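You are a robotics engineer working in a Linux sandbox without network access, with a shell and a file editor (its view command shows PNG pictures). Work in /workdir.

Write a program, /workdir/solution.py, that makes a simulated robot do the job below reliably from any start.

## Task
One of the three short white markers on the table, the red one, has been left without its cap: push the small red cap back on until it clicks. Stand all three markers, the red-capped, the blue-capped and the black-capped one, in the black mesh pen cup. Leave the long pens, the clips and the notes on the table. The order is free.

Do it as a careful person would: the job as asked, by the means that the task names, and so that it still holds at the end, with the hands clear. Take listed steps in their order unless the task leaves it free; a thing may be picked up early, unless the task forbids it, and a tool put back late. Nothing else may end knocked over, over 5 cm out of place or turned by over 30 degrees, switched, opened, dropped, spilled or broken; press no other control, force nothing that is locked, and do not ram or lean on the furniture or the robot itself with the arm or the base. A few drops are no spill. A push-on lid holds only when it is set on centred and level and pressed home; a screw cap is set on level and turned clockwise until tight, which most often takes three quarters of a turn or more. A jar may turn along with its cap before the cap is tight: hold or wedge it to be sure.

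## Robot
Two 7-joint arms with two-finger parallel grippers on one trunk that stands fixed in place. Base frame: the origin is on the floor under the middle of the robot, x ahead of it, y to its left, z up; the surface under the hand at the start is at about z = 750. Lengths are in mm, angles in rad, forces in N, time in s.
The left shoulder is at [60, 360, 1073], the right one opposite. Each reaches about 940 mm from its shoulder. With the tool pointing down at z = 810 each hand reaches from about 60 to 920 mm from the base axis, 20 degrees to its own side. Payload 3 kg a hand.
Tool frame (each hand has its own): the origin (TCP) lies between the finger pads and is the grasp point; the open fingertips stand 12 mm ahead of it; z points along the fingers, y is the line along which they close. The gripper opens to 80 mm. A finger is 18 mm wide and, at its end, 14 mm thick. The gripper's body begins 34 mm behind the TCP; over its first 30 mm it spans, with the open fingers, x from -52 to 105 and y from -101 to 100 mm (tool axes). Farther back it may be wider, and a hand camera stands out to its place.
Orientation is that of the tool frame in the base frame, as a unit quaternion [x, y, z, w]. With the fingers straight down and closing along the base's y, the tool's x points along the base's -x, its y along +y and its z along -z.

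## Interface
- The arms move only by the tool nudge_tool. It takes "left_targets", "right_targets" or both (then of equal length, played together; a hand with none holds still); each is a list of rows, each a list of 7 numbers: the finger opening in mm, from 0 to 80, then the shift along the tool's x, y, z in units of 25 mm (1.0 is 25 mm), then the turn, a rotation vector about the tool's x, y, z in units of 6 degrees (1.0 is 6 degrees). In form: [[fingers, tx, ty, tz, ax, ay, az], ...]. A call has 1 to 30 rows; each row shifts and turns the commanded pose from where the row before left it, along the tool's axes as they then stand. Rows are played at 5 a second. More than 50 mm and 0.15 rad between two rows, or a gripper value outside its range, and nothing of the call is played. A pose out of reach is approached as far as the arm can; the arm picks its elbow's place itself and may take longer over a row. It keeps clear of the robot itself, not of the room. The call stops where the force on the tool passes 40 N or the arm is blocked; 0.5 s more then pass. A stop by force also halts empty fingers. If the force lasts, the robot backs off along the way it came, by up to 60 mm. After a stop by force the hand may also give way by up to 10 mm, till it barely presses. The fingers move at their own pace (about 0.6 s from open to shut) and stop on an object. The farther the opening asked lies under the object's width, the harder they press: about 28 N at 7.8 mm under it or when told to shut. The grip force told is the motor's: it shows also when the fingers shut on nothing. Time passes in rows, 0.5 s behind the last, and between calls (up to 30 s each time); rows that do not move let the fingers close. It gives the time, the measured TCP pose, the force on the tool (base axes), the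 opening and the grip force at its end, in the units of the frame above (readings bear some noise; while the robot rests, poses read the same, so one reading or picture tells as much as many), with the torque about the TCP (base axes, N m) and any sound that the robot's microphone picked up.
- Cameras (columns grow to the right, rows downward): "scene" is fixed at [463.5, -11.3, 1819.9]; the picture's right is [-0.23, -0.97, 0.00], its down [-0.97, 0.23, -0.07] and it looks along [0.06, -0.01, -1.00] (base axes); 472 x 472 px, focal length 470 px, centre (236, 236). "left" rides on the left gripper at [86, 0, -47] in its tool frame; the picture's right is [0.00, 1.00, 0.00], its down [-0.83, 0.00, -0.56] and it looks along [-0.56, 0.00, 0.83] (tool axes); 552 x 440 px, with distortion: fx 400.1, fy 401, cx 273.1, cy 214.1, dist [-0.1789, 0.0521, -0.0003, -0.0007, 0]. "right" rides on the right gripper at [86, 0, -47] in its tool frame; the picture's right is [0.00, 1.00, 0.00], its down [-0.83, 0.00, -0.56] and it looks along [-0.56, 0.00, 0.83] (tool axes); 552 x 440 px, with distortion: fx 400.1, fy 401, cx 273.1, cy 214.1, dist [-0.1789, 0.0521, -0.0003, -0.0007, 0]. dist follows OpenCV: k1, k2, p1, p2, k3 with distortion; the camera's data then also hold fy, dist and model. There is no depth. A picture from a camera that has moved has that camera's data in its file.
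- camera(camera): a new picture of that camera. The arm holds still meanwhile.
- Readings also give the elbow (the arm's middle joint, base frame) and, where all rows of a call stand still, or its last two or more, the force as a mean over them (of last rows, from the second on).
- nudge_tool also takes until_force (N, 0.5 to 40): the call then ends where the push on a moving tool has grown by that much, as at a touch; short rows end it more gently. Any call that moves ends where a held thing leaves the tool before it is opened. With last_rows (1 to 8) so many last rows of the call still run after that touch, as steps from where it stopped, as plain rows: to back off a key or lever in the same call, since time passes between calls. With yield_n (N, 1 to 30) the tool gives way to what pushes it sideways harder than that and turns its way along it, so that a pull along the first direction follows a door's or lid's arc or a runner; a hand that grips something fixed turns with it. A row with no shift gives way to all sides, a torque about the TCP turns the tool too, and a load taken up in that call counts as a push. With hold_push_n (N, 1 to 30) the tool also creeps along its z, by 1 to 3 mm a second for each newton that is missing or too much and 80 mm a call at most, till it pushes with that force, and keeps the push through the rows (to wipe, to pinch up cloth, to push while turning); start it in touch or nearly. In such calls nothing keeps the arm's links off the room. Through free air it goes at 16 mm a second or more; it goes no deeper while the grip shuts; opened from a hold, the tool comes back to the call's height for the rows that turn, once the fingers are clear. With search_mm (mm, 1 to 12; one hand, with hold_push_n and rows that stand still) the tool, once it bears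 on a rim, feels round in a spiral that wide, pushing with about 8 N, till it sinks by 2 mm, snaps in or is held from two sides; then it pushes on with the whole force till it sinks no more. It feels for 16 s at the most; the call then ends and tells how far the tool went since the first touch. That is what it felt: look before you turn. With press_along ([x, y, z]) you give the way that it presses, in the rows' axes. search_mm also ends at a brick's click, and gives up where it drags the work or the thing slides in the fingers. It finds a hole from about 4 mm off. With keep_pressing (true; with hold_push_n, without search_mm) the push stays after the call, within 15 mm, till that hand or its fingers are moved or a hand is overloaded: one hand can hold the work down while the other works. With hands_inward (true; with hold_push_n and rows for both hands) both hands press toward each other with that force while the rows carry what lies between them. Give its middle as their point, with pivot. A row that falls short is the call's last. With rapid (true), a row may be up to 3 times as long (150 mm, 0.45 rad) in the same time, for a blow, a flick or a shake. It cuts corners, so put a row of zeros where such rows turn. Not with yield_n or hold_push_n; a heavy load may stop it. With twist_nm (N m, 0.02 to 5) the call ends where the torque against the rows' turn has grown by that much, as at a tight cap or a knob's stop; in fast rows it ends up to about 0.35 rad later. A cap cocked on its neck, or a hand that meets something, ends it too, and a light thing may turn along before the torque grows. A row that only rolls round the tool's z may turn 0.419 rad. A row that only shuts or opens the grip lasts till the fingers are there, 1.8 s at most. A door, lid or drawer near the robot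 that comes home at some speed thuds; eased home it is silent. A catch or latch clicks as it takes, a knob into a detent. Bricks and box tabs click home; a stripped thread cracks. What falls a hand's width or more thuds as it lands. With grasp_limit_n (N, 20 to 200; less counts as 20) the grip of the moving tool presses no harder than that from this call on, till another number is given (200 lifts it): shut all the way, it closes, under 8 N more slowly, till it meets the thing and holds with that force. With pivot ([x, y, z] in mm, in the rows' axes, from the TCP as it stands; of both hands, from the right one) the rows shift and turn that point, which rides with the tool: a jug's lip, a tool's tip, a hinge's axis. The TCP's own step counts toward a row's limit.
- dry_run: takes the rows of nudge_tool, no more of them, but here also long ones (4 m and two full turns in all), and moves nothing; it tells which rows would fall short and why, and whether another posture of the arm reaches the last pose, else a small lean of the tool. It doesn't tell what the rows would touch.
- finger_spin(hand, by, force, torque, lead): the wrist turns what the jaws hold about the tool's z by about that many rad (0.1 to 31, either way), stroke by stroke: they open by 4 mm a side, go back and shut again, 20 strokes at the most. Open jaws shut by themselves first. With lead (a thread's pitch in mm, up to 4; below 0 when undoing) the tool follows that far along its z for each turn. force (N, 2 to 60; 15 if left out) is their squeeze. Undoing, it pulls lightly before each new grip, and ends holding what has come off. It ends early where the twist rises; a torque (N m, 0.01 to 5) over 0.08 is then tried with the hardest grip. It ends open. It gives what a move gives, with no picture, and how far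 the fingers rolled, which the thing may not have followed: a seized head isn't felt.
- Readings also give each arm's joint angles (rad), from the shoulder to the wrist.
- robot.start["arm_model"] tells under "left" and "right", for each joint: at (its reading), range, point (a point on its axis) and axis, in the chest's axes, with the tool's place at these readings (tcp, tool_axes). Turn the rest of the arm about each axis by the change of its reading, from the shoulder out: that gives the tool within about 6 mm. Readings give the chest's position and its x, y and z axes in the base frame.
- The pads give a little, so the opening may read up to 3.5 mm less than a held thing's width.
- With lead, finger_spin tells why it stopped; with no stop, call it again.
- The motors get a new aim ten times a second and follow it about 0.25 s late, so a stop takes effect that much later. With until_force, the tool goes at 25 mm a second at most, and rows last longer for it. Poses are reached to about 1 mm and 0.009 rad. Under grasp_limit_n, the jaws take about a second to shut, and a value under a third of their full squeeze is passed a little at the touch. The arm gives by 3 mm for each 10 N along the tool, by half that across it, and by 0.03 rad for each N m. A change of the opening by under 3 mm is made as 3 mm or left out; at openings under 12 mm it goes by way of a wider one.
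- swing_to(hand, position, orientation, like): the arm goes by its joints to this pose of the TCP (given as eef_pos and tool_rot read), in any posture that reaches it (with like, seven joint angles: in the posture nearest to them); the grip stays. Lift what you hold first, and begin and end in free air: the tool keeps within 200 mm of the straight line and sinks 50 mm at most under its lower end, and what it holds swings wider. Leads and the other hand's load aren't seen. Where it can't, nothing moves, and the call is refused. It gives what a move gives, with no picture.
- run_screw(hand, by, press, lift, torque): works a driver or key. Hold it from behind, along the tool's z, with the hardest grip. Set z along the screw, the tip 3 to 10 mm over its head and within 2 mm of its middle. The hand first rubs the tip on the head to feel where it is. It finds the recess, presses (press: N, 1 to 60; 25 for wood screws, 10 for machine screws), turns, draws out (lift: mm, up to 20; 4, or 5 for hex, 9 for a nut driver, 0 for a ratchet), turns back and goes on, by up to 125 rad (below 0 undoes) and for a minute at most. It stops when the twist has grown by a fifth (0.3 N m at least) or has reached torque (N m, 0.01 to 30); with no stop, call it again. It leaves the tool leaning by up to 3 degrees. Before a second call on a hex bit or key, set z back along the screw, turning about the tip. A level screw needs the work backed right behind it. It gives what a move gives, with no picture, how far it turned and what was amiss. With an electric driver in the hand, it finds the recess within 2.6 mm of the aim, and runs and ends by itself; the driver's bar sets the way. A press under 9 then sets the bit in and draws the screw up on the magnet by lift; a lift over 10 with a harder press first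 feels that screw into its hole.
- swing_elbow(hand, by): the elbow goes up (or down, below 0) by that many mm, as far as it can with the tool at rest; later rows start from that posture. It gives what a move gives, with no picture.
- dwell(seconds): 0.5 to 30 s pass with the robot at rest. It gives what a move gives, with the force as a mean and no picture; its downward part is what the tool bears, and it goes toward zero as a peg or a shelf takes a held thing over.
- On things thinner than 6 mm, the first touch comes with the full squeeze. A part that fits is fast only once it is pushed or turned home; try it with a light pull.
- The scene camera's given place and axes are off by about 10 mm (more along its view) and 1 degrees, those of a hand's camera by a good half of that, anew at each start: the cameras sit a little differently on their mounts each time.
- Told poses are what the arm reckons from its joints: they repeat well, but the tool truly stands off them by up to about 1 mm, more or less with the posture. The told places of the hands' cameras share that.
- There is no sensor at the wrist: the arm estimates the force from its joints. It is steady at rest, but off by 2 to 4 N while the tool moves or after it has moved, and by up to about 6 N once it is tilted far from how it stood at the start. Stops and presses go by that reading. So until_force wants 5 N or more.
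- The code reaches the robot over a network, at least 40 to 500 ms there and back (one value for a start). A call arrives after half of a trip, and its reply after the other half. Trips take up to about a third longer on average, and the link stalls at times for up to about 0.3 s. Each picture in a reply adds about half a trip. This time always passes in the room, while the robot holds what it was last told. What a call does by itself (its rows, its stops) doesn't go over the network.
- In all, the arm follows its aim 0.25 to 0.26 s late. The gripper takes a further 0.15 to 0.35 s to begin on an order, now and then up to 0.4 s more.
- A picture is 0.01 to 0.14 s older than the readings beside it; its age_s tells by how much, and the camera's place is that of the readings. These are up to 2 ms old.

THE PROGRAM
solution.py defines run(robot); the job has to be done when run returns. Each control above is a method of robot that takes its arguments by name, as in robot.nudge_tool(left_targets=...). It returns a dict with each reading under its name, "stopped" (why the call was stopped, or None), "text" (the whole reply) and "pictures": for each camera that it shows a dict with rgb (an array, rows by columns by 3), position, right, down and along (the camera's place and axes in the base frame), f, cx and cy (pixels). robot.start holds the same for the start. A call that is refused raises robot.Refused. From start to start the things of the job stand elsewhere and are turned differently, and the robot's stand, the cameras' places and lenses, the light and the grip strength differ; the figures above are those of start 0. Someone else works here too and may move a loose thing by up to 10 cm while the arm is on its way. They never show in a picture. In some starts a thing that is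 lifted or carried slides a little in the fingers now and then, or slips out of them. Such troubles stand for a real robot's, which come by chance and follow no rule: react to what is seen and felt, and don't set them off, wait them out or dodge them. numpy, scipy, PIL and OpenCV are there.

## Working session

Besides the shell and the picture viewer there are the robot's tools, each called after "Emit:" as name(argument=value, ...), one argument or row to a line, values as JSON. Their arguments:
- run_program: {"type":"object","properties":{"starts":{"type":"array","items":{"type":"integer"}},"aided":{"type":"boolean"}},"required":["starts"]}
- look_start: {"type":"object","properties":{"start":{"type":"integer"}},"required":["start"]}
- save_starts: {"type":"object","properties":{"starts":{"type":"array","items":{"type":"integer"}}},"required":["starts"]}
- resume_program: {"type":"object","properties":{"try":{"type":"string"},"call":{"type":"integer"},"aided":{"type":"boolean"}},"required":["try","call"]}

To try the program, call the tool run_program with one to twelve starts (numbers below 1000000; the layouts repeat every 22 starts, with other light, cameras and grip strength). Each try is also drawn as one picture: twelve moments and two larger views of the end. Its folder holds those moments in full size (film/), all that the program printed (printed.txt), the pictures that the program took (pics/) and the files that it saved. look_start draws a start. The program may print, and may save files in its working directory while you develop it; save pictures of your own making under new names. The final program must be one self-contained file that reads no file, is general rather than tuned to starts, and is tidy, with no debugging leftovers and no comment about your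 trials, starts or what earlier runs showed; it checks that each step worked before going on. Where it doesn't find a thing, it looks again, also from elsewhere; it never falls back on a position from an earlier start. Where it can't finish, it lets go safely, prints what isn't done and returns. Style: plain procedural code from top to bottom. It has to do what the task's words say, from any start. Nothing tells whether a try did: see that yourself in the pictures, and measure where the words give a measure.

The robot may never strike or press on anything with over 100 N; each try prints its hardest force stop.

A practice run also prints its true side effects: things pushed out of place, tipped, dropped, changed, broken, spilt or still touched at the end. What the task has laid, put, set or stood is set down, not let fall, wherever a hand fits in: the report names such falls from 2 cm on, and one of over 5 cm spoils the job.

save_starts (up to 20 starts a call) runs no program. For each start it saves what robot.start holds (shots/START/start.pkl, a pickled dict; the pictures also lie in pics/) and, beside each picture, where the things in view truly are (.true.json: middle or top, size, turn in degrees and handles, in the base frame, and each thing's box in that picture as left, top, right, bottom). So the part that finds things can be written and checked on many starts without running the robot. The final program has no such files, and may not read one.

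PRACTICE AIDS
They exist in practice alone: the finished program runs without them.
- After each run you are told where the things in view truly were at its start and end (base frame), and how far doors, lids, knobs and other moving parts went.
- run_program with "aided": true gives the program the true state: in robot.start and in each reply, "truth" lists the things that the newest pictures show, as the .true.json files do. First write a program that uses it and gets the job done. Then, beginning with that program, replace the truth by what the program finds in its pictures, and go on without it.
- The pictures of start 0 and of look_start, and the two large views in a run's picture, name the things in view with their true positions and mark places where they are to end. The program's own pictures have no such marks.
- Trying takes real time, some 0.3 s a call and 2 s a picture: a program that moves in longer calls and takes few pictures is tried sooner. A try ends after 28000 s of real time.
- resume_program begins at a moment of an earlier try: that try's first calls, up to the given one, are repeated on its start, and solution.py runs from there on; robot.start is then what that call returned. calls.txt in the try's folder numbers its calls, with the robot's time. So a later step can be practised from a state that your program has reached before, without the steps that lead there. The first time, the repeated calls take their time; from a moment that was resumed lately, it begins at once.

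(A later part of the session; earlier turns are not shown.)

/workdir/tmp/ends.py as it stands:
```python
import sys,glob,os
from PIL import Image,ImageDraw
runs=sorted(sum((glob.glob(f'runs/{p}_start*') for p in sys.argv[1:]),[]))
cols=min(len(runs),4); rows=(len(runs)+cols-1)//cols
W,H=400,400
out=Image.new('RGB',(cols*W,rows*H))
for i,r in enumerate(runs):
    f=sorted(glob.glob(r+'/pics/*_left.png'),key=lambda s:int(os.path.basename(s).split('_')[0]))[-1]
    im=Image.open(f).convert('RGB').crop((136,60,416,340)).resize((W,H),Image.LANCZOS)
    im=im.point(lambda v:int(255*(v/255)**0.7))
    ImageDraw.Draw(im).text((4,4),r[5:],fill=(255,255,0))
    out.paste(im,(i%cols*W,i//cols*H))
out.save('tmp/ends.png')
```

View /workdir/tmp/ends.png

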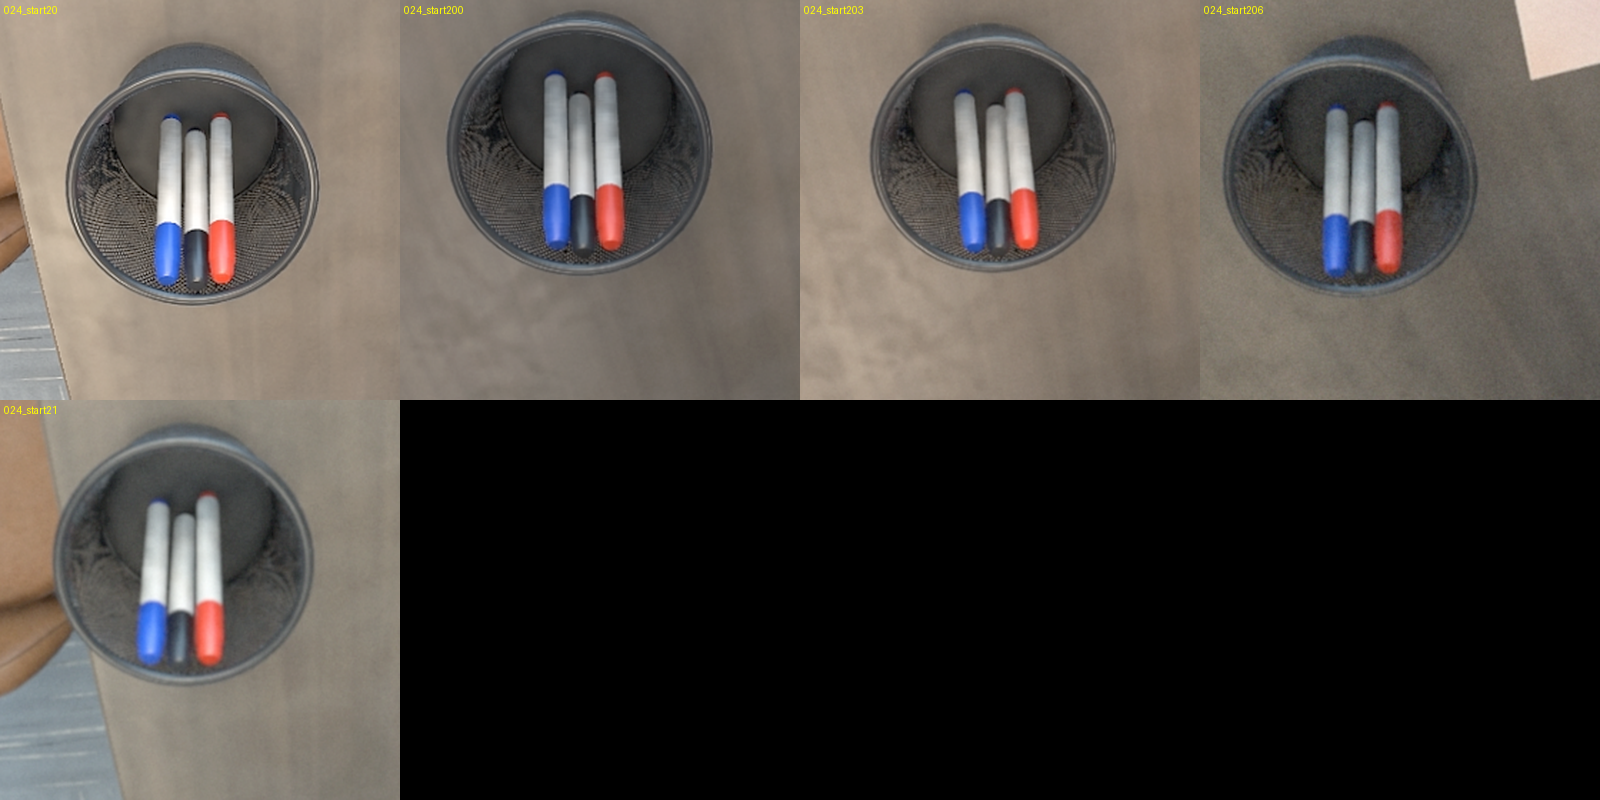

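Emit:
run_program(
  starts=[220,1321,2203,4407,6611,8813,11014,13217],
  aided=false,
)

```text
start 220: the program ran to its end; ended at 383 s after 156 calls; force stops 0; side effects: none; picture: runs/025_start220/film.png
truly, at the start (base frame, mm): red marker middle [809.0, -156.0, 755.0], turned 15.0 degrees; pen cup middle [752.0, 140.0, 799.0], turned -77.0 degrees; blue marker middle [469.0, -135.0, 755.0], turned 0.0 degrees; black marker middle [543.0, 129.0, 755.0], turned -30.0 degrees; marker cap middle [563.0, 163.0, 755.0], turned -30.0 degrees; black pen button middle [572.0, -272.0, 756.0], slid to -0.0 (shut 0.0, open 7.0); memo note middle [607.0, -257.0, 750.0], its own corners [[588.0, -307.0, 750.0], [657.0, -276.0, 750.0], [627.0, -207.0, 750.0], [557.0, -237.0, 750.0]], 100% lying open; gel pen middle [638.0, -242.0, 755.0], turned 113.0 degrees; marker cap middle [510.0, -31.0, 763.0], turned -90.0 degrees; pen cap middle [629.0, -171.0, 757.0], turned -95.0 degrees; medium pink clip jaw middle [654.0, -215.0, 756.0], turned to -0.0 degrees (shut 0.0, open 36.0); memo note middle [596.0, -155.0, 750.0], its own corners [[628.0, -198.0, 750.0], [639.0, -123.0, 750.0], [564.0, -111.0, 750.0], [552.0, -186.0, 750.0]], 100% lying open; black pen button middle [684.0, -187.0, 767.0], slid to -0.0 (shut 0.0, open 7.0); medium binder clip middle [653.0, -216.0, 753.0], turned 58.0 degrees; memo note middle [643.0, -184.0, 751.0], its own corners [[678.0, -143.0, 751.0], [603.0, -148.0, 750.0], [608.0, -224.0, 754.0], [683.0, -219.0, 750.0]], 100% lying open; upper medium pink clip handle middle [666.0, -196.0, 754.0], turned to -0.0 degrees (shut 0.0, open 163.0)
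truly, at the end (base frame, mm): red marker middle [746.0, 141.0, 796.0], turned 132.0 degrees; pen cup middle [760.0, 144.0, 799.0], turned -80.0 degrees; blue marker middle [770.0, 150.0, 794.0], turned 129.0 degrees; black marker middle [746.0, 153.0, 798.0], turned -178.0 degrees; black pen button middle [572.0, -272.0, 756.0], slid to -0.0 (shut 0.0, open 7.0); memo note middle [607.0, -257.0, 750.0], its own corners [[588.0, -307.0, 750.0], [657.0, -276.0, 750.0], [627.0, -207.0, 750.0], [557.0, -237.0, 750.0]], 100% lying open; gel pen middle [638.0, -242.0, 755.0], turned 113.0 degrees; storage box middle [728.0, -439.0, 798.0], turned -87.0 degrees; storage box lid middle [737.0, -584.0, 827.0], turned to 182.3 degrees (shut 0.0, open 182.0); medium pink clip jaw middle [654.0, -215.0, 756.0], turned to -0.0 degrees (shut 0.0, open 36.0); medium binder clip middle [653.0, -216.0, 753.0], turned 58.0 degrees; memo note middle [696.0, -270.0, 750.0], its own corners [[735.0, -234.0, 750.0], [659.0, -231.0, 750.0], [657.0, -307.0, 750.0], [733.0, -310.0, 750.0]], 100% lying open; memo note middle [596.0, -155.0, 750.0], its own corners [[628.0, -198.0, 750.0], [639.0, -123.0, 750.0], [564.0, -111.0, 750.0], [552.0, -186.0, 750.0]], 100% lying open; pen cap middle [629.0, -171.0, 757.0], turned -95.0 degrees; memo note middle [643.0, -184.0, 751.0], its own corners [[678.0, -143.0, 751.0], [603.0, -148.0, 750.0], [608.0, -224.0, 754.0], [683.0, -219.0, 750.0]], 100% lying open; upper medium pink clip handle middle [666.0, -196.0, 754.0], turned to -0.0 degrees (shut 0.0, open 163.0)
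truly, parts that move: black pen button slides from 0 (shut) to 7 (open) mm: -0 at the start, -0 to -0 on the way, -0 at the end; medium pink clip jaw turns from 0 (shut) to 36 (open) degrees: -0 at the start, -0 to -0 on the way, -0 at the end; upper medium pink clip handle turns from 0 (shut) to 163 (open) degrees: -0 at the start, -0 to -0 on the way, -0 at the end; storage box lid turns from 0 (shut) to 182 (open) degrees: 182.3 at the start, 182.3 to 182.3 on the way, 182.3 at the end; black pen refill slides from 0 (shut) to 7 (open) mm: -0 at the start, -0 to -0 on the way, -0 at the end; clear pen refill slides from 0 (shut) to 7 (open) mm: -0 at the start, -0 to -0 on the way, -0 at the end; clear pen button slides from 0 (shut) to 7 (open) mm: -0 at the start, -0 to -0 on the way, -0 at the end; medium green clip jaw turns from 0 (shut) to 36 (open) degrees: -0 at the start, -0 to -0 on the way, -0 at the end
The red marker is capped, and all three markers stand in the cup.

start 1321: the program ran to its end; ended at 393 s after 156 calls; force stops 0; side effects: none; picture: runs/025_start1321/film.png
truly, at the start (base frame, mm): red marker middle [809.0, -156.0, 755.0], turned 15.0 degrees; pen cup middle [723.0, 290.0, 799.0], turned -38.0 degrees; blue marker middle [469.0, -135.0, 755.0], turned 0.0 degrees; black marker middle [543.0, 129.0, 755.0], turned -30.0 degrees; marker cap middle [563.0, 163.0, 755.0], turned -30.0 degrees; marker cap middle [470.0, -95.0, 755.0], turned 0.0 degrees; memo note middle [596.0, -155.0, 750.0], its own corners [[628.0, -198.0, 750.0], [639.0, -123.0, 750.0], [564.0, -111.0, 750.0], [552.0, -186.0, 750.0]], 100% lying open; black pen button middle [572.0, -272.0, 756.0], slid to -0.0 (shut 0.0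, open 7.0); marker cap middle [510.0, -31.0, 763.0], turned -90.0 degrees; small pink clip jaw middle [604.0, -104.0, 755.0], turned to -0.0 degrees (shut 0.0, open 36.0); pen cap middle [633.0, -159.0, 755.0], turned 82.0 degrees; upper small pink clip handle middle [615.0, -117.0, 754.0], turned to -0.0 degrees (shut 0.0, open 165.0); small binder clip middle [604.0, -104.0, 753.0], turned -50.0 degrees; lower small pink clip handle middle [615.0, -117.0, 752.0], turned to -0.0 degrees (shut 0.0, open 165.0); gel pen middle [644.0, -123.0, 761.0], turned -147.0 degrees; memo note middle [607.0, -257.0, 750.0], its own corners [[588.0, -307.0, 750.0], [657.0, -276.0, 750.0], [627.0, -207.0, 750.0], [557.0, -237.0, 750.0]], 100% lying open
truly, at the end (base frame, mm): red marker middle [709.0, 284.0, 796.0], turned 156.0 degrees; pen cup middle [722.0, 292.0, 799.0], turned -39.0 degrees; blue marker middle [714.0, 307.0, 796.0], turned 147.0 degrees; black marker middle [707.0, 296.0, 798.0], turned -172.0 degrees; black pen button middle [572.0, -272.0, 756.0], slid to -0.0 (shut 0.0, open 7.0); marker cap middle [690.0, 298.0, 833.0], turned -172.0 degrees; marker cap middle [695.0, 308.0, 831.0], turned 147.0 degrees; marker cap middle [690.0, 288.0, 831.0], turned 150.0 degrees; memo note middle [607.0, -257.0, 750.0], its own corners [[588.0, -307.0, 750.0], [657.0, -276.0, 750.0], [627.0, -207.0, 750.0], [557.0, -237.0, 750.0]], 100% lying open; gel pen middle [638.0, -242.0, 755.0], turned 113.0 degrees; storage box middle [728.0, -439.0, 798.0], turned -87.0 degrees; storage box lid middle [737.0, -584.0, 827.0], turned to 182.3 degrees (shut 0.0, open 182.0); medium pink clip jaw middle [654.0, -215.0, 756.0], turned to -0.0 degrees (shut 0.0, open 36.0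); medium binder clip middle [653.0, -216.0, 753.0], turned 58.0 degrees; memo note middle [696.0, -270.0, 750.0], its own corners [[735.0, -234.0, 750.0], [659.0, -231.0, 750.0], [657.0, -307.0, 750.0], [733.0, -310.0, 750.0]], 100% lying open; memo note middle [596.0, -155.0, 750.0], its own corners [[628.0, -198.0, 750.0], [639.0, -123.0, 750.0], [564.0, -111.0, 750.0], [552.0, -186.0, 750.0]], 100% lying open
truly, parts that move: black pen button slides from 0 (shut) to 7 (open) mm: -0 at the start, -0 to -0 on the way, -0 at the end; small pink clip jaw turns from 0 (shut) to 36 (open) degrees: -0 at the start, -0 to -0 on the way, -0 at the end; upper small pink clip handle turns from 0 (shut) to 165 (open) degrees: -0 at the start, -0 to -0 on the way, -0 at the end; lower small pink clip handle turns from 0 (shut) to 165 (open) degrees: -0 at the start, -0 to -0 on the way, -0 at the end; storage box lid turns from 0 (shut) to 182 (open) degrees: 182.3 at the start, 182.3 to 182.3 on the way, 182.3 at the end; medium pink clip jaw turns from 0 (shut) to 36 (open) degrees: -0 at the start, -0 to -0 on the way, -0 at the end; black pen refill slides from 0 (shut) to 7 (open) mm: -0 at the start, -0 to -0 on the way, -0 at the end; clear pen refill slides from 0 (shut) to 7 (open) mm: -0 at the start, -0 to -0 on the way, -0 at the end
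The red marker is capped, and all three markers stand in the cup.

start 2203: the program ran to its end; ended at 428 s after 194 calls; force stops 0; side effects: none; picture: runs/025_start2203/film.png
truly, at the start (base frame, mm): red marker middle [759.0, -205.0, 755.0], turned 15.0 degrees; pen cup middle [681.0, 186.0, 799.0], turned -91.0 degrees; blue marker middle [419.0, -184.0, 755.0], turned 0.0 degrees; black marker middle [493.0, 79.0, 755.0], turned -30.0 degrees; black pen button middle [522.0, -321.0, 756.0], slid to -0.0 (shut 0.0, open 7.0); memo note middle [557.0, -307.0, 750.0], its own corners [[538.0, -357.0, 750.0], [607.0, -326.0, 750.0], [577.0, -257.0, 750.0], [507.0, -287.0, 750.0]], 100% lying open; gel pen middle [588.0, -292.0, 755.0], turned 113.0 degrees; marker cap middle [513.0, 113.0, 755.0], turned -30.0 degrees; medium pink clip jaw middle [604.0, -265.0, 756.0], turned to -0.0 degrees (shut 0.0, open 36.0); medium binder clip middle [603.0, -265.0, 753.0], turned 58.0 degrees; pen cap middle [580.0, -219.0, 756.0], turned 85.0 degrees; black pen button middle [632.0, -234.0, 767.0], slid to -0.0 (shut 0.0, open 7.0); memo note middle [546.0, -205.0, 750.0], its own corners [[578.0, -248.0, 750.0], [589.0, -173.0, 750.0], [514.0, -161.0, 750.0], [503.0, -236.0, 750.0]], 100% lying open; memo note middle [593.0, -234.0, 751.0], its own corners [[628.0, -193.0, 751.0], [552.0, -199.0, 751.0], [559.0, -274.0, 756.0], [634.0, -269.0, 750.0]], 100% lying open; upper medium pink clip handle middle [616.0, -245.0, 754.0], turned to -0.0 degrees (shut 0.0, open 163.0); lower medium pink clip handle middle [616.0, -245.0, 752.0], turned to -0.0 degrees (shut 0.0, open 163.0)
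truly, at the end (base frame, mm): red marker middle [665.0, 174.0, 798.0], turned 133.0 degrees; pen cup middle [680.0, 185.0, 799.0], turned -90.0 degrees; blue marker middle [668.0, 197.0, 797.0], turned 135.0 degrees; black marker middle [660.0, 187.0, 799.0], turned -170.0 degrees; black pen button middle [522.0, -322.0, 756.0], slid to -0.0 (shut 0.0, open 7.0); memo note middle [557.0, -307.0, 750.0], its own corners [[538.0, -357.0, 750.0], [608.0, -326.0, 750.0], [577.0, -257.0, 750.0], [507.0, -287.0, 750.0]], 100% lying open; gel pen middle [588.0, -292.0, 755.0], turned 113.0 degrees; storage box middle [678.0, -489.0, 798.0], turned -87.0 degrees; medium pink clip jaw middle [604.0, -264.0, 756.0], turned to -0.0 degrees (shut 0.0, open 36.0); medium binder clip middle [603.0, -265.0, 753.0], turned 58.0 degrees; memo note middle [546.0, -205.0, 750.0], its own corners [[578.0, -248.0, 750.0], [589.0, -173.0, 750.0], [514.0, -161.0, 750.0], [503.0, -236.0, 750.0]], 100% lying open; memo note middle [646.0, -320.0, 750.0], its own corners [[685.0, -283.0, 750.0], [609.0, -281.0, 750.0], [607.0, -357.0, 750.0], [683.0, -359.0, 750.0]], 100% lying open; pen cap middle [580.0, -218.0, 756.0], turned 84.0 degrees; memo note middle [593.0, -234.0, 751.0], its own corners [[628.0, -193.0, 751.0], [552.0, -199.0, 751.0], [559.0, -274.0, 756.0], [634.0, -269.0, 750.0]], 100% lying open; upper medium pink clip handle middle [616.0, -245.0, 754.0], turned to -0.0 degrees (shut 0.0, open 163.0); lower medium pink clip handle middle [616.0, -245.0, 752.0], turned to -0.0 degrees (shut 0.0, open 163.0)
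truly, parts that move: black pen button slides from 0 (shut) to 7 (open) mm: -0 at the start, -0 to -0 on the way, -0 at the end; medium pink clip jaw turns from 0 (shut) to 36 (open) degrees: -0 at the start, -0 to -0 on the way, -0 at the end; upper medium pink clip handle turns from 0 (shut) to 163 (open) degrees: -0 at the start, -0 to -0 on the way, -0 at the end; lower medium pink clip handle turns from 0 (shut) to 163 (open) degrees: -0 at the start, -0 to -0 on the way, -0 at the end; black pen refill slides from 0 (shut) to 7 (open) mm: -0 at the start, -0 to -0 on the way, -0 at the end; clear pen refill slides from 0 (shut) to 7 (open) mm: -0 at the start, -0 to -0 on the way, -0 at the end; small pink clip jaw turns from 0 (shut) to 36 (open) degrees: -0 at the start, -0 to -0 on the way, -0 at the end; upper small pink clip handle turns from 0 (shut) to 165 (open) degrees: -0 at the start, -0 to -0 on the way, -0 at the end
Starting over: stopped in row 13 (left hand): the held thing left the tool; the commanded pose is now the measured one
The red marker is capped, and all three markers stand in the cup.

start 4407: the program ran to its end; ended at 548 s after 239 calls; force stops 0; side effects: none; picture: runs/025_start4407/film.png
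truly, at the start (base frame, mm): red marker middle [759.0, -105.0, 755.0], turned 15.0 degrees; pen cup middle [781.0, 132.0, 799.0], turned 31.0 degrees; blue marker middle [419.0, -84.0, 755.0], turned 0.0 degrees; black marker middle [493.0, 179.0, 755.0], turned -30.0 degrees; storage box middle [678.0, -389.0, 798.0], turned -87.0 degrees; large green clip jaw middle [672.0, -210.0, 758.0], turned to -0.0 degrees (shut 0.0, open 36.0); memo note middle [646.0, -220.0, 750.0], its own corners [[685.0, -183.0, 750.0], [609.0, -181.0, 750.0], [607.0, -257.0, 750.0], [683.0, -259.0, 750.0]], 100% lying open; large binder clip middle [672.0, -211.0, 754.0], turned 110.0 degrees; gel pen middle [588.0, -192.0, 755.0], turned 113.0 degrees; upper large green clip handle middle [662.0, -183.0, 754.0], turned to -0.0 degrees (shut 0.0, open 162.0); gel pen middle [685.0, -176.0, 756.0], turned 49.0 degrees; black pen button middle [739.0, -225.0, 756.0], slid to -0.0 (shut 0.0, open 7.0); lower large green clip handle middle [662.0, -183.0, 752.0], turned to -0.0 degrees (shut 0.0, open 162.0); black pen refill middle [650.0, -168.0, 756.0], slid to -0.0 (shut 0.0, open 7.0); medium pink clip jaw middle [604.0, -165.0, 756.0], turned to -0.0 degrees (shut 0.0, open 36.0); memo note middle [557.0, -207.0, 750.0], its own corners [[538.0, -257.0, 750.0], [608.0, -226.0, 750.0], [577.0, -157.0, 750.0], [507.0, -187.0, 750.0]], 100% lying open
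truly, at the end (base frame, mm): red marker middle [766.0, 124.0, 797.0], turned 112.0 degrees; pen cup middle [781.0, 132.0, 799.0], turned 31.0 degrees; blue marker middle [773.0, 148.0, 797.0], turned 129.0 degrees; black marker middle [765.0, 139.0, 798.0], turned -175.0 degrees; black pen button middle [522.0, -222.0, 756.0], slid to -0.0 (shut 0.0, open 7.0); storage box lid middle [687.0, -534.0, 827.0], turned to 182.3 degrees (shut 0.0, open 182.0); storage box middle [678.0, -389.0, 798.0], turned -87.0 degrees; memo note middle [557.0, -207.0, 750.0], its own corners [[538.0, -257.0, 750.0], [608.0, -226.0, 750.0], [577.0, -157.0, 750.0], [507.0, -187.0, 750.0]], 100% lying open; gel pen middle [588.0, -192.0, 755.0], turned 113.0 degrees; memo note middle [646.0, -220.0, 750.0], its own corners [[685.0, -183.0, 750.0], [609.0, -181.0, 750.0], [607.0, -257.0, 750.0], [683.0, -259.0, 750.0]], 100% lying open; phone middle [540.0, -732.0, 754.0], turned 84.0 degrees; medium pink clip jaw middle [604.0, -165.0, 756.0], turned to -0.0 degrees (shut 0.0, open 36.0); medium binder clip middle [603.0, -165.0, 753.0], turned 58.0 degrees; large green clip jaw middle [672.0, -210.0, 758.0], turned to -0.0 degrees (shut 0.0, open 36.0); large binder clip middle [672.0, -211.0, 754.0], turned 110.0 degrees; pen cap middle [580.0, -124.0, 757.0], turned -94.0 degrees
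truly, parts that move: large green clip jaw turns from 0 (shut) to 36 (open) degrees: -0 at the start, -0 to -0 on the way, -0 at the end; upper large green clip handle turns from 0 (shut) to 162 (open) degrees: -0 at the start, -0 to -0 on the way, -0 at the end; black pen button slides from 0 (shut) to 7 (open) mm: -0 at the start, -0 to -0 on the way, -0 at the end; lower large green clip handle turns from 0 (shut) to 162 (open) degrees: -0 at the start, -0 to -0 on the way, -0 at the end; black pen refill slides from 0 (shut) to 7 (open) mm: -0 at the start, -0 to -0 on the way, -0 at the end; medium pink clip jaw turns from 0 (shut) to 36 (open) degrees: -0 at the start, -0 to -0 on the way, -0 at the end; storage box lid turns from 0 (shut) to 182 (open) degrees: 182.3 at the start, 182.3 to 182.3 on the way, 182.3 at the end; clear pen button slides from 0 (shut) to 7 (open) mm: -0 at the start, -0 to -0 on the way, -0 at the end
Starting over: stopped in row 15 (left hand): the held thing left the tool; the commanded pose is now the measured one
Starting over: stopped in row 9 (left hand): the held thing left the tool; the commanded pose is now the measured one
The red marker is capped, and all three markers stand in the cup.

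start 6611: the program ran to its end; ended at 346 s after 154 calls; force stops 0; side effects: none; picture: runs/025_start6611/film.png
truly, at the start (base frame, mm): red marker middle [809.0, -106.0, 755.0], turned 15.0 degrees; pen cup middle [902.0, 219.0, 799.0], turned -52.0 degrees; blue marker middle [469.0, -85.0, 755.0], turned 0.0 degrees; black marker middle [543.0, 179.0, 755.0], turned -30.0 degrees; black pen button middle [572.0, -222.0, 756.0], slid to -0.0 (shut 0.0, open 7.0); pen cap middle [631.0, -117.0, 757.0], turned 83.0 degrees; gel pen middle [638.0, -192.0, 755.0], turned 113.0 degrees; memo note middle [607.0, -207.0, 750.0], its own corners [[588.0, -257.0, 750.0], [657.0, -226.0, 750.0], [627.0, -157.0, 750.0], [557.0, -187.0, 750.0]], 100% lying open; memo note middle [596.0, -105.0, 750.0], its own corners [[628.0, -148.0, 750.0], [640.0, -73.0, 750.0], [564.0, -61.0, 750.0], [552.0, -136.0, 750.0]], 100% lying open; medium pink clip jaw middle [654.0, -165.0, 756.0], turned to -0.0 degrees (shut 0.0, open 36.0); black pen button middle [686.0, -135.0, 767.0], slid to -0.0 (shut 0.0, open 7.0); medium binder clip middle [653.0, -166.0, 753.0], turned 58.0 degrees; memo note middle [643.0, -133.0, 751.0], its own corners [[678.0, -92.0, 751.0], [602.0, -98.0, 751.0], [609.0, -174.0, 756.0], [684.0, -168.0, 750.0]], 100% lying open; gel pen middle [644.0, -75.0, 761.0], turned -148.0 degrees; upper small pink clip handle middle [615.0, -67.0, 754.0], turned to -0.0 degrees (shut 0.0, open 165.0); small pink clip jaw middle [604.0, -54.0, 755.0], turned to -0.0 degrees (shut 0.0, open 36.0)
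truly, at the end (base frame, mm): red marker middle [889.0, 209.0, 797.0], turned 139.0 degrees; pen cup middle [902.0, 219.0, 799.0], turned -52.0 degrees; blue marker middle [892.0, 232.0, 796.0], turned 141.0 degrees; black marker middle [886.0, 220.0, 797.0], turned -164.0 degrees; black pen button middle [572.0, -222.0, 756.0], slid to -0.0 (shut 0.0, open 7.0); storage box lid middle [737.0, -534.0, 827.0], turned to 182.3 degrees (shut 0.0, open 182.0); memo note middle [607.0, -207.0, 750.0], its own corners [[588.0, -257.0, 750.0], [657.0, -226.0, 750.0], [627.0, -157.0, 750.0], [557.0, -187.0, 750.0]], 100% lying open; storage box middle [728.0, -389.0, 798.0], turned -87.0 degrees; gel pen middle [638.0, -192.0, 755.0], turned 113.0 degrees; phone middle [590.0, -732.0, 754.0], turned 84.0 degrees; memo note middle [696.0, -220.0, 750.0], its own corners [[735.0, -184.0, 750.0], [659.0, -181.0, 750.0], [657.0, -257.0, 750.0], [733.0, -260.0, 750.0]], 100% lying open; medium pink clip jaw middle [654.0, -165.0, 756.0], turned to -0.0 degrees (shut 0.0, open 36.0); medium binder clip middle [653.0, -166.0, 753.0], turned 58.0 degrees
truly, parts that move: black pen button slides from 0 (shut) to 7 (open) mm: -0 at the start, -0 to -0 on the way, -0 at the end; medium pink clip jaw turns from 0 (shut) to 36 (open) degrees: -0 at the start, -0 to -0 on the way, -0 at the end; upper small pink clip handle turns from 0 (shut) to 165 (open) degrees: -0 at the start, -0 to -0 on the way, -0 at the end; small pink clip jaw turns from 0 (shut) to 36 (open) degrees: -0 at the start, -0 to -0 on the way, -0 at the end; storage box lid turns from 0 (shut) to 182 (open) degrees: 182.3 at the start, 182.3 to 182.3 on the way, 182.3 at the end; clear pen button slides from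 0 (shut) to 7 (open) mm: -0 at the start, -0 to -0 on the way, -0 at the end; clear pen refill slides from 0 (shut) to 7 (open) mm: -0 at the start, -0 to -0 on the way, -0 at the end; upper medium green clip handle turns from 0 (shut) to 163 (open) degrees: -0 at the start, -0 to -0 on the way, -0 at the end
The red marker is capped, and all three markers stand in the cup.

start 8813: the program ran to its end; ended at 355 s after 157 calls; force stops 0; side effects: none; picture: runs/025_start8813/film.png
truly, at the start (base frame, mm): red marker middle [809.0, -106.0, 755.0], turned 15.0 degrees; pen cup middle [732.0, 302.0, 799.0], turned -133.0 degrees; blue marker middle [469.0, -85.0, 755.0], turned 0.0 degrees; black marker middle [543.0, 179.0, 755.0], turned -30.0 degrees; pen cap middle [629.0, -120.0, 755.0], turned 85.0 degrees; black pen button middle [683.0, -138.0, 767.0], slid to -0.0 (shut 0.0, open 7.0); gel pen middle [638.0, -192.0, 755.0], turned 113.0 degrees; black pen button middle [571.0, -222.0, 756.0], slid to -0.0 (shut 0.0, open 7.0); medium pink clip jaw middle [654.0, -164.0, 756.0], turned to -0.0 degrees (shut 0.0, open 36.0); memo note middle [596.0, -105.0, 750.0], its own corners [[628.0, -149.0, 750.0], [639.0, -74.0, 750.0], [564.0, -62.0, 750.0], [552.0, -137.0, 750.0]], 100% lying open; gel pen middle [643.0, -77.0, 761.0], turned -150.0 degrees; memo note middle [643.0, -133.0, 751.0], its own corners [[678.0, -92.0, 751.0], [603.0, -98.0, 751.0], [608.0, -173.0, 756.0], [684.0, -168.0, 750.0]], 100% lying open; memo note middle [607.0, -207.0, 750.0], its own corners [[588.0, -257.0, 750.0], [657.0, -226.0, 750.0], [627.0, -157.0, 750.0], [557.0, -187.0, 750.0]], 100% lying open; medium binder clip middle [653.0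, -165.0, 753.0], turned 58.0 degrees; upper medium pink clip handle middle [666.0, -145.0, 754.0], turned to -0.0 degrees (shut 0.0, open 163.0); upper small pink clip handle middle [615.0, -68.0, 754.0], turned to -0.0 degrees (shut 0.0, open 165.0)
truly, at the end (base frame, mm): red marker middle [718.0, 291.0, 797.0], turned 146.0 degrees; pen cup middle [732.0, 302.0, 799.0], turned -133.0 degrees; blue marker middle [720.0, 314.0, 797.0], turned 146.0 degrees; black marker middle [714.0, 303.0, 798.0], turned -162.0 degrees; marker cap middle [699.0, 304.0, 834.0], turned -162.0 degrees; marker cap middle [702.0, 314.0, 831.0], turned 146.0 degrees; black pen button middle [571.0, -222.0, 756.0], slid to -0.0 (shut 0.0, open 7.0); marker cap middle [701.0, 294.0, 833.0], turned 165.0 degrees; storage box lid middle [737.0, -534.0, 827.0], turned to 182.3 degrees (shut 0.0, open 182.0); memo note middle [607.0, -207.0, 750.0], its own corners [[588.0, -257.0, 750.0], [657.0, -226.0, 750.0], [627.0, -157.0, 750.0], [557.0, -188.0, 750.0]], 100% lying open; storage box middle [728.0, -389.0, 798.0], turned -87.0 degrees; gel pen middle [638.0, -192.0, 755.0], turned 113.0 degrees; phone middle [590.0, -732.0, 754.0], turned 84.0 degrees; memo note middle [696.0, -220.0, 750.0], its own corners [[735.0, -184.0, 750.0], [659.0, -181.0, 750.0], [657.0, -257.0, 750.0], [733.0, -260.0, 750.0]], 100% lying open; medium pink clip jaw middle [654.0, -164.0, 756.0], turned to -0.0 degrees (shut 0.0, open 36.0); medium binder clip middle [653.0, -165.0, 753.0], turned 58.0 degrees
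truly, parts that move: black pen button slides from 0 (shut) to 7 (open) mm: -0 at the start, -0 to -0 on the way, -0 at the end; medium pink clip jaw turns from 0 (shut) to 36 (open) degrees: -0 at the start, -0 to -0 on the way, -0 at the end; upper medium pink clip handle turns from 0 (shut) to 163 (open) degrees: -0 at the start, -0 to -0 on the way, -0 at the end; upper small pink clip handle turns from 0 (shut) to 165 (open) degrees: -0 at the start, -0 to -0 on the way, -0 at the end; storage box lid turns from 0 (shut) to 182 (open) degrees: 182.3 at the start, 182.3 to 182.3 on the way, 182.3 at the end; black pen refill slides from 0 (shut) to 7 (open) mm: -0 at the start, -0 to -0 on the way, -0 at the end; clear pen refill slides from 0 (shut) to 7 (open) mm: -0 at the start, -0 to -0 on the way, -0 at the end; small pink clip jaw turns from 0 (shut) to 36 (open) degrees: -0 at the start, -0 to -0 on the way, -0 at the end
The red marker is capped, and all three markers stand in the cup.

start 11014: the program ran to its end; ended at 372 s after 166 calls; force stops 0; side effects: none; picture: runs/025_start11014/film.png
truly, at the start (base frame, mm): red marker middle [809.0, -206.0, 755.0], turned 15.0 degrees; pen cup middle [672.0, 29.0, 799.0], turned -167.0 degrees; blue marker middle [469.0, -185.0, 755.0], turned 0.0 degrees; black marker middle [543.0, 79.0, 755.0], turned -30.0 degrees; black pen button middle [571.0, -322.0, 756.0], slid to -0.0 (shut 0.0, open 7.0); gel pen middle [638.0, -292.0, 755.0], turned 113.0 degrees; memo note middle [607.0, -307.0, 750.0], its own corners [[588.0, -357.0, 750.0], [657.0, -326.0, 750.0], [627.0, -257.0, 750.0], [557.0, -287.0, 750.0]], 100% lying open; black pen button middle [682.0, -238.0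, 767.0], slid to -0.0 (shut 0.0, open 7.0); medium pink clip jaw middle [654.0, -265.0, 756.0], turned to -0.0 degrees (shut 0.0, open 36.0); pen cap middle [629.0, -225.0, 757.0], turned -94.0 degrees; medium binder clip middle [653.0, -265.0, 753.0], turned 58.0 degrees; upper medium pink clip handle middle [666.0, -245.0, 754.0], turned to -0.0 degrees (shut 0.0, open 163.0); memo note middle [643.0, -231.0, 751.0], its own corners [[678.0, -191.0, 751.0], [602.0, -196.0, 751.0], [608.0, -272.0, 756.0], [684.0, -267.0, 750.0]], 100% lying open; lower medium pink clip handle middle [666.0, -246.0, 752.0], turned to -0.0 degrees (shut 0.0, open 163.0); memo note middle [596.0, -204.0, 750.0], its own corners [[628.0, -247.0, 750.0], [639.0, -172.0, 750.0], [564.0, -161.0, 750.0], [553.0, -236.0, 750.0]], 100% lying open; gel pen middle [643.0, -177.0, 761.0], turned -150.0 degrees
truly, at the end (base frame, mm): red marker middle [653.0, 25.0, 798.0], turned 124.0 degrees; pen cup middle [672.0, 29.0, 799.0], turned -167.0 degrees; blue marker middle [665.0, 45.0, 797.0], turned 127.0 degrees; black marker middle [655.0, 39.0, 798.0], turned 178.0 degrees; black pen button middle [571.0, -322.0, 756.0], slid to -0.0 (shut 0.0, open 7.0); memo note middle [607.0, -307.0, 750.0], its own corners [[588.0, -357.0, 750.0], [657.0, -326.0, 750.0], [627.0, -257.0, 750.0], [557.0, -287.0, 750.0]], 100% lying open; gel pen middle [638.0, -292.0, 755.0], turned 113.0 degrees; medium pink clip jaw middle [654.0, -265.0, 756.0], turned to -0.0 degrees (shut 0.0, open 36.0); medium binder clip middle [653.0, -265.0, 753.0], turned 58.0 degrees; memo note middle [596.0, -204.0, 750.0], its own corners [[628.0, -247.0, 750.0], [639.0, -172.0, 750.0], [564.0, -161.0, 750.0], [553.0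, -236.0, 750.0]], 100% lying open; pen cap middle [629.0, -225.0, 757.0], turned -94.0 degrees; storage box middle [728.0, -489.0, 798.0], turned -87.0 degrees; memo note middle [643.0, -231.0, 751.0], its own corners [[678.0, -191.0, 751.0], [602.0, -196.0, 751.0], [608.0, -272.0, 756.0], [684.0, -267.0, 750.0]], 100% lying open; memo note middle [696.0, -320.0, 750.0], its own corners [[735.0, -284.0, 750.0], [659.0, -281.0, 750.0], [657.0, -357.0, 750.0], [733.0, -360.0, 750.0]], 100% lying open; upper medium pink clip handle middle [666.0, -245.0, 754.0], turned to -0.0 degrees (shut 0.0, open 163.0); lower medium pink clip handle middle [666.0, -246.0, 752.0], turned to -0.0 degrees (shut 0.0, open 163.0)
truly, parts that move: black pen button slides from 0 (shut) to 7 (open) mm: -0 at the start, -0 to -0 on the way, -0 at the end; medium pink clip jaw turns from 0 (shut) to 36 (open) degrees: -0 at the start, -0 to -0 on the way, -0 at the end; upper medium pink clip handle turns from 0 (shut) to 163 (open) degrees: -0 at the start, -0 to -0 on the way, -0 at the end; lower medium pink clip handle turns from 0 (shut) to 163 (open) degrees: -0 at the start, -0 to -0 on the way, -0 at the end; black pen refill slides from 0 (shut) to 7 (open) mm: -0 at the start, -0 to -0 on the way, -0 at the end; clear pen refill slides from 0 (shut) to 7 (open) mm: -0 at the start, -0 to -0 on the way, -0 at the end; small pink clip jaw turns from 0 (shut) to 36 (open) degrees: -0 at the start, -0 to -0 on the way, -0 at the end; upper small pink clip handle turns from 0 (shut) to 165 (open) degrees: -0 at the start, -0 to -0 on the way, -0 at the end
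The red marker is capped, and all three markers stand in the cup.

start 13217: the program ran to its end; ended at 359 s after 167 calls; force stops 0; side effects: none; picture: runs/025_start13217/film.png
truly, at the start (base frame, mm): red marker middle [759.0, -106.0, 755.0], turned 15.0 degrees; pen cup middle [856.0, 64.0, 799.0], turned -133.0 degrees; blue marker middle [419.0, -85.0, 755.0], turned 0.0 degrees; black marker middle [493.0, 179.0, 755.0], turned -30.0 degrees; black pen button middle [638.0, -135.0, 767.0], slid to -0.0 (shut 0.0, open 7.0); medium pink clip jaw middle [604.0, -165.0, 756.0], turned to -0.0 degrees (shut 0.0, open 36.0); gel pen middle [588.0, -192.0, 755.0], turned 113.0 degrees; medium binder clip middle [603.0, -165.0, 753.0], turned 58.0 degrees; black pen refill middle [650.0, -168.0, 756.0], slid to -0.0 (shut 0.0, open 7.0); upper medium pink clip handle middle [616.0, -145.0, 754.0], turned to -0.0 degrees (shut 0.0, open 163.0); large green clip jaw middle [672.0, -210.0, 758.0], turned to -0.0 degrees (shut 0.0, open 36.0); black pen refill middle [636.0, -131.0, 755.0], slid to -0.0 (shut 0.0, open 7.0); lower medium pink clip handle middle [616.0, -146.0, 752.0], turned to -0.0 degrees (shut 0.0, open 163.0); upper large green clip handle middle [662.0, -183.0, 754.0], turned to -0.0 degrees (shut 0.0, open 162.0); pen cap middle [580.0, -117.0, 755.0], turned 83.0 degrees; memo note middle [557.0, -207.0, 750.0], its own corners [[538.0, -257.0, 750.0], [607.0, -226.0, 750.0], [577.0, -157.0, 750.0], [507.0, -187.0, 750.0]], 100% lying open
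truly, at the end (base frame, mm): red marker middle [839.0, 57.0, 797.0], turned 132.0 degrees; pen cup middle [856.0, 64.0, 799.0], turned -133.0 degrees; blue marker middle [847.0, 77.0, 797.0], turned 129.0 degrees; black marker middle [835.0, 69.0, 799.0], turned -177.0 degrees; black pen button middle [521.0, -222.0, 756.0], slid to -0.0 (shut 0.0, open 7.0); storage box lid middle [687.0, -534.0, 827.0], turned to 182.3 degrees (shut 0.0, open 182.0); storage box middle [678.0, -389.0, 798.0], turned -87.0 degrees; memo note middle [557.0, -207.0, 750.0], its own corners [[538.0, -257.0, 750.0], [607.0, -226.0, 750.0], [577.0, -157.0, 750.0], [507.0, -187.0, 750.0]], 100% lying open; gel pen middle [588.0, -192.0, 755.0], turned 113.0 degrees; memo note middle [646.0, -220.0, 750.0], its own corners [[685.0, -184.0, 750.0], [609.0, -181.0, 750.0], [607.0, -257.0, 750.0], [683.0, -260.0, 750.0]], 100% lying open; medium pink clip jaw middle [604.0, -165.0, 756.0], turned to -0.0 degrees (shut 0.0, open 36.0); medium binder clip middle [603.0, -165.0, 753.0], turned 58.0 degrees; phone middle [540.0, -732.0, 754.0], turned 84.0 degrees; large green clip jaw middle [672.0, -210.0, 758.0], turned to -0.0 degrees (shut 0.0, open 36.0); large binder clip middle [672.0, -211.0, 754.0], turned 110.0 degrees; upper medium pink clip handle middle [616.0, -145.0, 754.0], turned to -0.0 degrees (shut 0.0, open 163.0)
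truly, parts that move: black pen button slides from 0 (shut) to 7 (open) mm: -0 at the start, -0 to -0 on the way, -0 at the end; medium pink clip jaw turns from 0 (shut) to 36 (open) degrees: -0 at the start, -0 to -0 on the way, -0 at the end; black pen refill slides from 0 (shut) to 7 (open) mm: -0 at the start, -0 to -0 on the way, -0 at the end; upper medium pink clip handle turns from 0 (shut) to 163 (open) degrees: -0 at the start, -0 to -0 on the way, -0 at the end; large green clip jaw turns from 0 (shut) to 36 (open) degrees: -0 at the start, -0 to -0 on the way, -0 at the end; lower medium pink clip handle turns from 0 (shut) to 163 (open) degrees: -0 at the start, -0 to -0 on the way, -0 at the end; upper large green clip handle turns from 0 (shut) to 162 (open) degrees: -0 at the start, -0 to -0 on the way, -0 at the end; storage box lid turns from 0 (shut) to 182 (open) degrees: 182.3 at the start, 182.3 to 182.3 on the way, 182.3 at the end
The red marker is capped, and all three markers stand in the cup.
```

```bash
cd /workdir && python3 tmp/ends.py 025; paste <(cat runs/025_start220/calls.txt | sed -n 45,105p) <(sed -n 45,105p runs/025_start1321/calls.txt) | head -70; ls runs/025_start220/pics | grep png | tr '\n' ' '
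```

```text
45 116.1 s camera	45 125.4 s nudge_tool
46 122.7 s nudge_tool	46 125.8 s camera
47 123.0 s camera	47 132.7 s nudge_tool
48 130.3 s nudge_tool	48 135.3 s nudge_tool
49 132.7 s nudge_tool	49 135.7 s camera
50 133.0 s camera	50 140.8 s nudge_tool
51 137.8 s nudge_tool	51 141.2 s camera
52 138.1 s camera	52 143.2 s nudge_tool
53 139.9 s nudge_tool	53 148.8 s nudge_tool
54 145.5 s nudge_tool	54 151.8 s nudge_tool
55 148.3 s nudge_tool	55 153.2 s nudge_tool
56 149.7 s nudge_tool	56 154.8 s nudge_tool
57 151.3 s nudge_tool	57 156.8 s nudge_tool
58 153.1 s nudge_tool	58 159.8 s nudge_tool
59 156.1 s nudge_tool	59 163.0 s nudge_tool
60 159.1 s nudge_tool	60 164.6 s nudge_tool
61 160.5 s nudge_tool	61 165.0 s camera
62 160.8 s camera	62 167.2 s nudge_tool
63 162.9 s nudge_tool	63 169.2 s nudge_tool
64 164.9 s nudge_tool	64 170.7 s nudge_tool
65 166.3 s nudge_tool	65 173.1 s nudge_tool
66 168.9 s nudge_tool	66 177.6 s nudge_tool
67 173.1 s nudge_tool	67 183.9 s nudge_tool
68 179.4 s nudge_tool	68 186.8 s nudge_tool
69 182.6 s nudge_tool	69 187.2 s camera
70 182.8 s camera	70 188.4 s nudge_tool
71 184.0 s nudge_tool	71 193.9 s nudge_tool
72 189.4 s nudge_tool	72 197.5 s nudge_tool
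73 194.4 s nudge_tool	73 197.9 s camera
74 194.7 s camera	74 199.5 s nudge_tool
75 196.2 s nudge_tool	75 201.4 s nudge_tool
76 198.0 s nudge_tool	76 207.5 s nudge_tool
77 204.3 s nudge_tool	77 209.2 s swing_to
78 206.0 s swing_to	78 209.6 s camera
79 206.2 s camera	79 216.2 s nudge_tool
80 212.9 s nudge_tool	80 216.6 s camera
81 213.2 s camera	81 223.2 s nudge_tool
82 220.4 s nudge_tool	82 226.5 s nudge_tool
83 223.8 s nudge_tool	83 226.9 s camera
84 224.1 s camera	84 231.4 s nudge_tool
85 228.3 s nudge_tool	85 235.5 s nudge_tool
86 231.7 s nudge_tool	86 235.9 s camera
87 231.9 s camera	87 239.8 s nudge_tool
88 235.0 s nudge_tool	88 240.2 s camera
89 235.3 s camera	89 244.4 s nudge_tool
90 240.0 s nudge_tool	90 245.9 s swing_to
91 241.6 s swing_to	91 250.1 s nudge_tool
92 245.7 s nudge_tool	92 250.4 s camera
93 246.0 s camera	93 253.2 s nudge_tool
94 248.5 s nudge_tool	94 258.9 s nudge_tool
95 254.1 s nudge_tool	95 261.6 s nudge_tool
96 257.1 s nudge_tool	96 263.1 s nudge_tool
97 258.7 s nudge_tool	97 264.8 s nudge_tool
98 260.3 s nudge_tool	98 269.1 s nudge_tool
99 264.5 s nudge_tool	99 273.3 s nudge_tool
100 267.9 s nudge_tool	100 273.7 s camera
101 268.2 s camera	101 276.1 s nudge_tool
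102 270.5 s nudge_tool	102 276.5 s camera
103 270.8 s camera	103 278.3 s nudge_tool
104 272.5 s nudge_tool	104 280.8 s nudge_tool
105 274.9 s nudge_tool	105 282.3 s nudge_tool
000_left.png 000_right.png 000_scene.png 003_left.png 007_right.png 008_scene.png 011_left.png 015_right.png 019_right.png 034_right.png 047_left.png 052_left.png 060_scene.png 063_left.png 067_right.png 070_right.png 082_right.png 092_left.png 097_left.png 103_scene.png 105_left.png 109_right.png 112_left.png 115_left.png 119_right.png 129_left.png 131_left.png 141_right.png 142_left.png 144_right.png 145_left.png 163_right.png 172_left.png 177_left.png 182_scene.png 184_left.png 
```

View /workdir/tmp/ends.png

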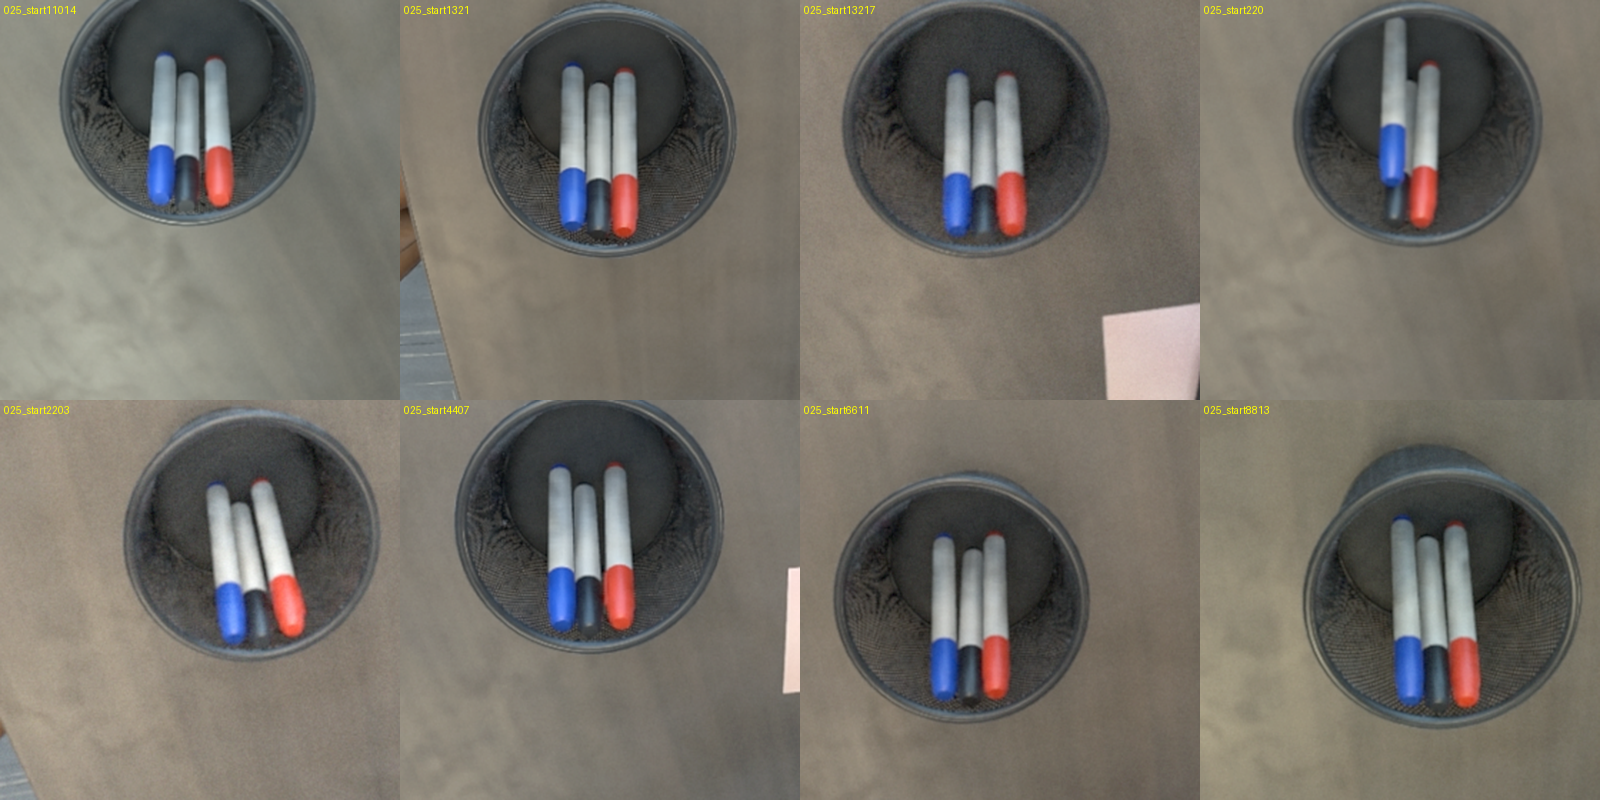

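```bash
cd /workdir && cat > tmp/mont.py <<'E'
import sys
from PIL import Image,ImageDraw
run=sys.argv[1]; cols=int(sys.argv[2]); names=sys.argv[3:]
W,H=460,367
out=Image.new('RGB',(cols*W,((len(names)+cols-1)//cols)*H))
for i,n in enumerate(names):
    im=Image.open(f'runs/{run}/pics/{n}.png').convert('RGB').resize((W,H),Image.LANCZOS).point(lambda v:int(255*(v/255)**0.75))
    ImageDraw.Draw(im).text((4,4),n,fill=(255,255,0))
    out.paste(im,(i%cols*W,i//cols*H))
out.save('tmp/m.png')
E
python3 tmp/mont.py 025_start220 3 047_left 052_left 063_left 092_left 097_left 105_left 172_left 177_left 184_left; for r in 2203 4407; do ls runs/025_start$r/pics | grep png | tr '\n' ' '; echo; done
```

```text
000_left.png 000_right.png 000_scene.png 003_left.png 007_right.png 008_scene.png 011_left.png 015_right.png 019_right.png 034_right.png 047_left.png 052_left.png 059_scene.png 062_left.png 066_right.png 069_right.png 081_right.png 092_left.png 097_left.png 103_scene.png 105_left.png 109_right.png 112_left.png 115_left.png 119_right.png 129_left.png 131_left.png 148_scene.png 150_left.png 154_right.png 157_left.png 159_left.png 163_right.png 173_left.png 175_left.png 185_right.png 186_left.png 188_right.png 189_left.png 205_right.png 215_left.png 219_left.png 225_scene.png 227_left.png 
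000_left.png 000_right.png 000_scene.png 003_left.png 007_right.png 008_scene.png 012_left.png 016_right.png 019_right.png 034_right.png 046_left.png 051_left.png 058_scene.png 061_left.png 065_right.png 068_right.png 080_right.png 090_left.png 095_left.png 101_scene.png 103_left.png 108_right.png 112_left.png 114_left.png 119_right.png 128_left.png 130_left.png 148_scene.png 151_left.png 155_right.png 158_left.png 160_left.png 163_right.png 173_left.png 175_left.png 191_scene.png 194_left.png 198_right.png 202_left.png 204_left.png 207_right.png 217_left.png 219_left.png 231_right.png 232_left.png 234_right.png 235_left.png 253_right.png 263_left.png 267_left.png 272_scene.png 274_left.png 
```

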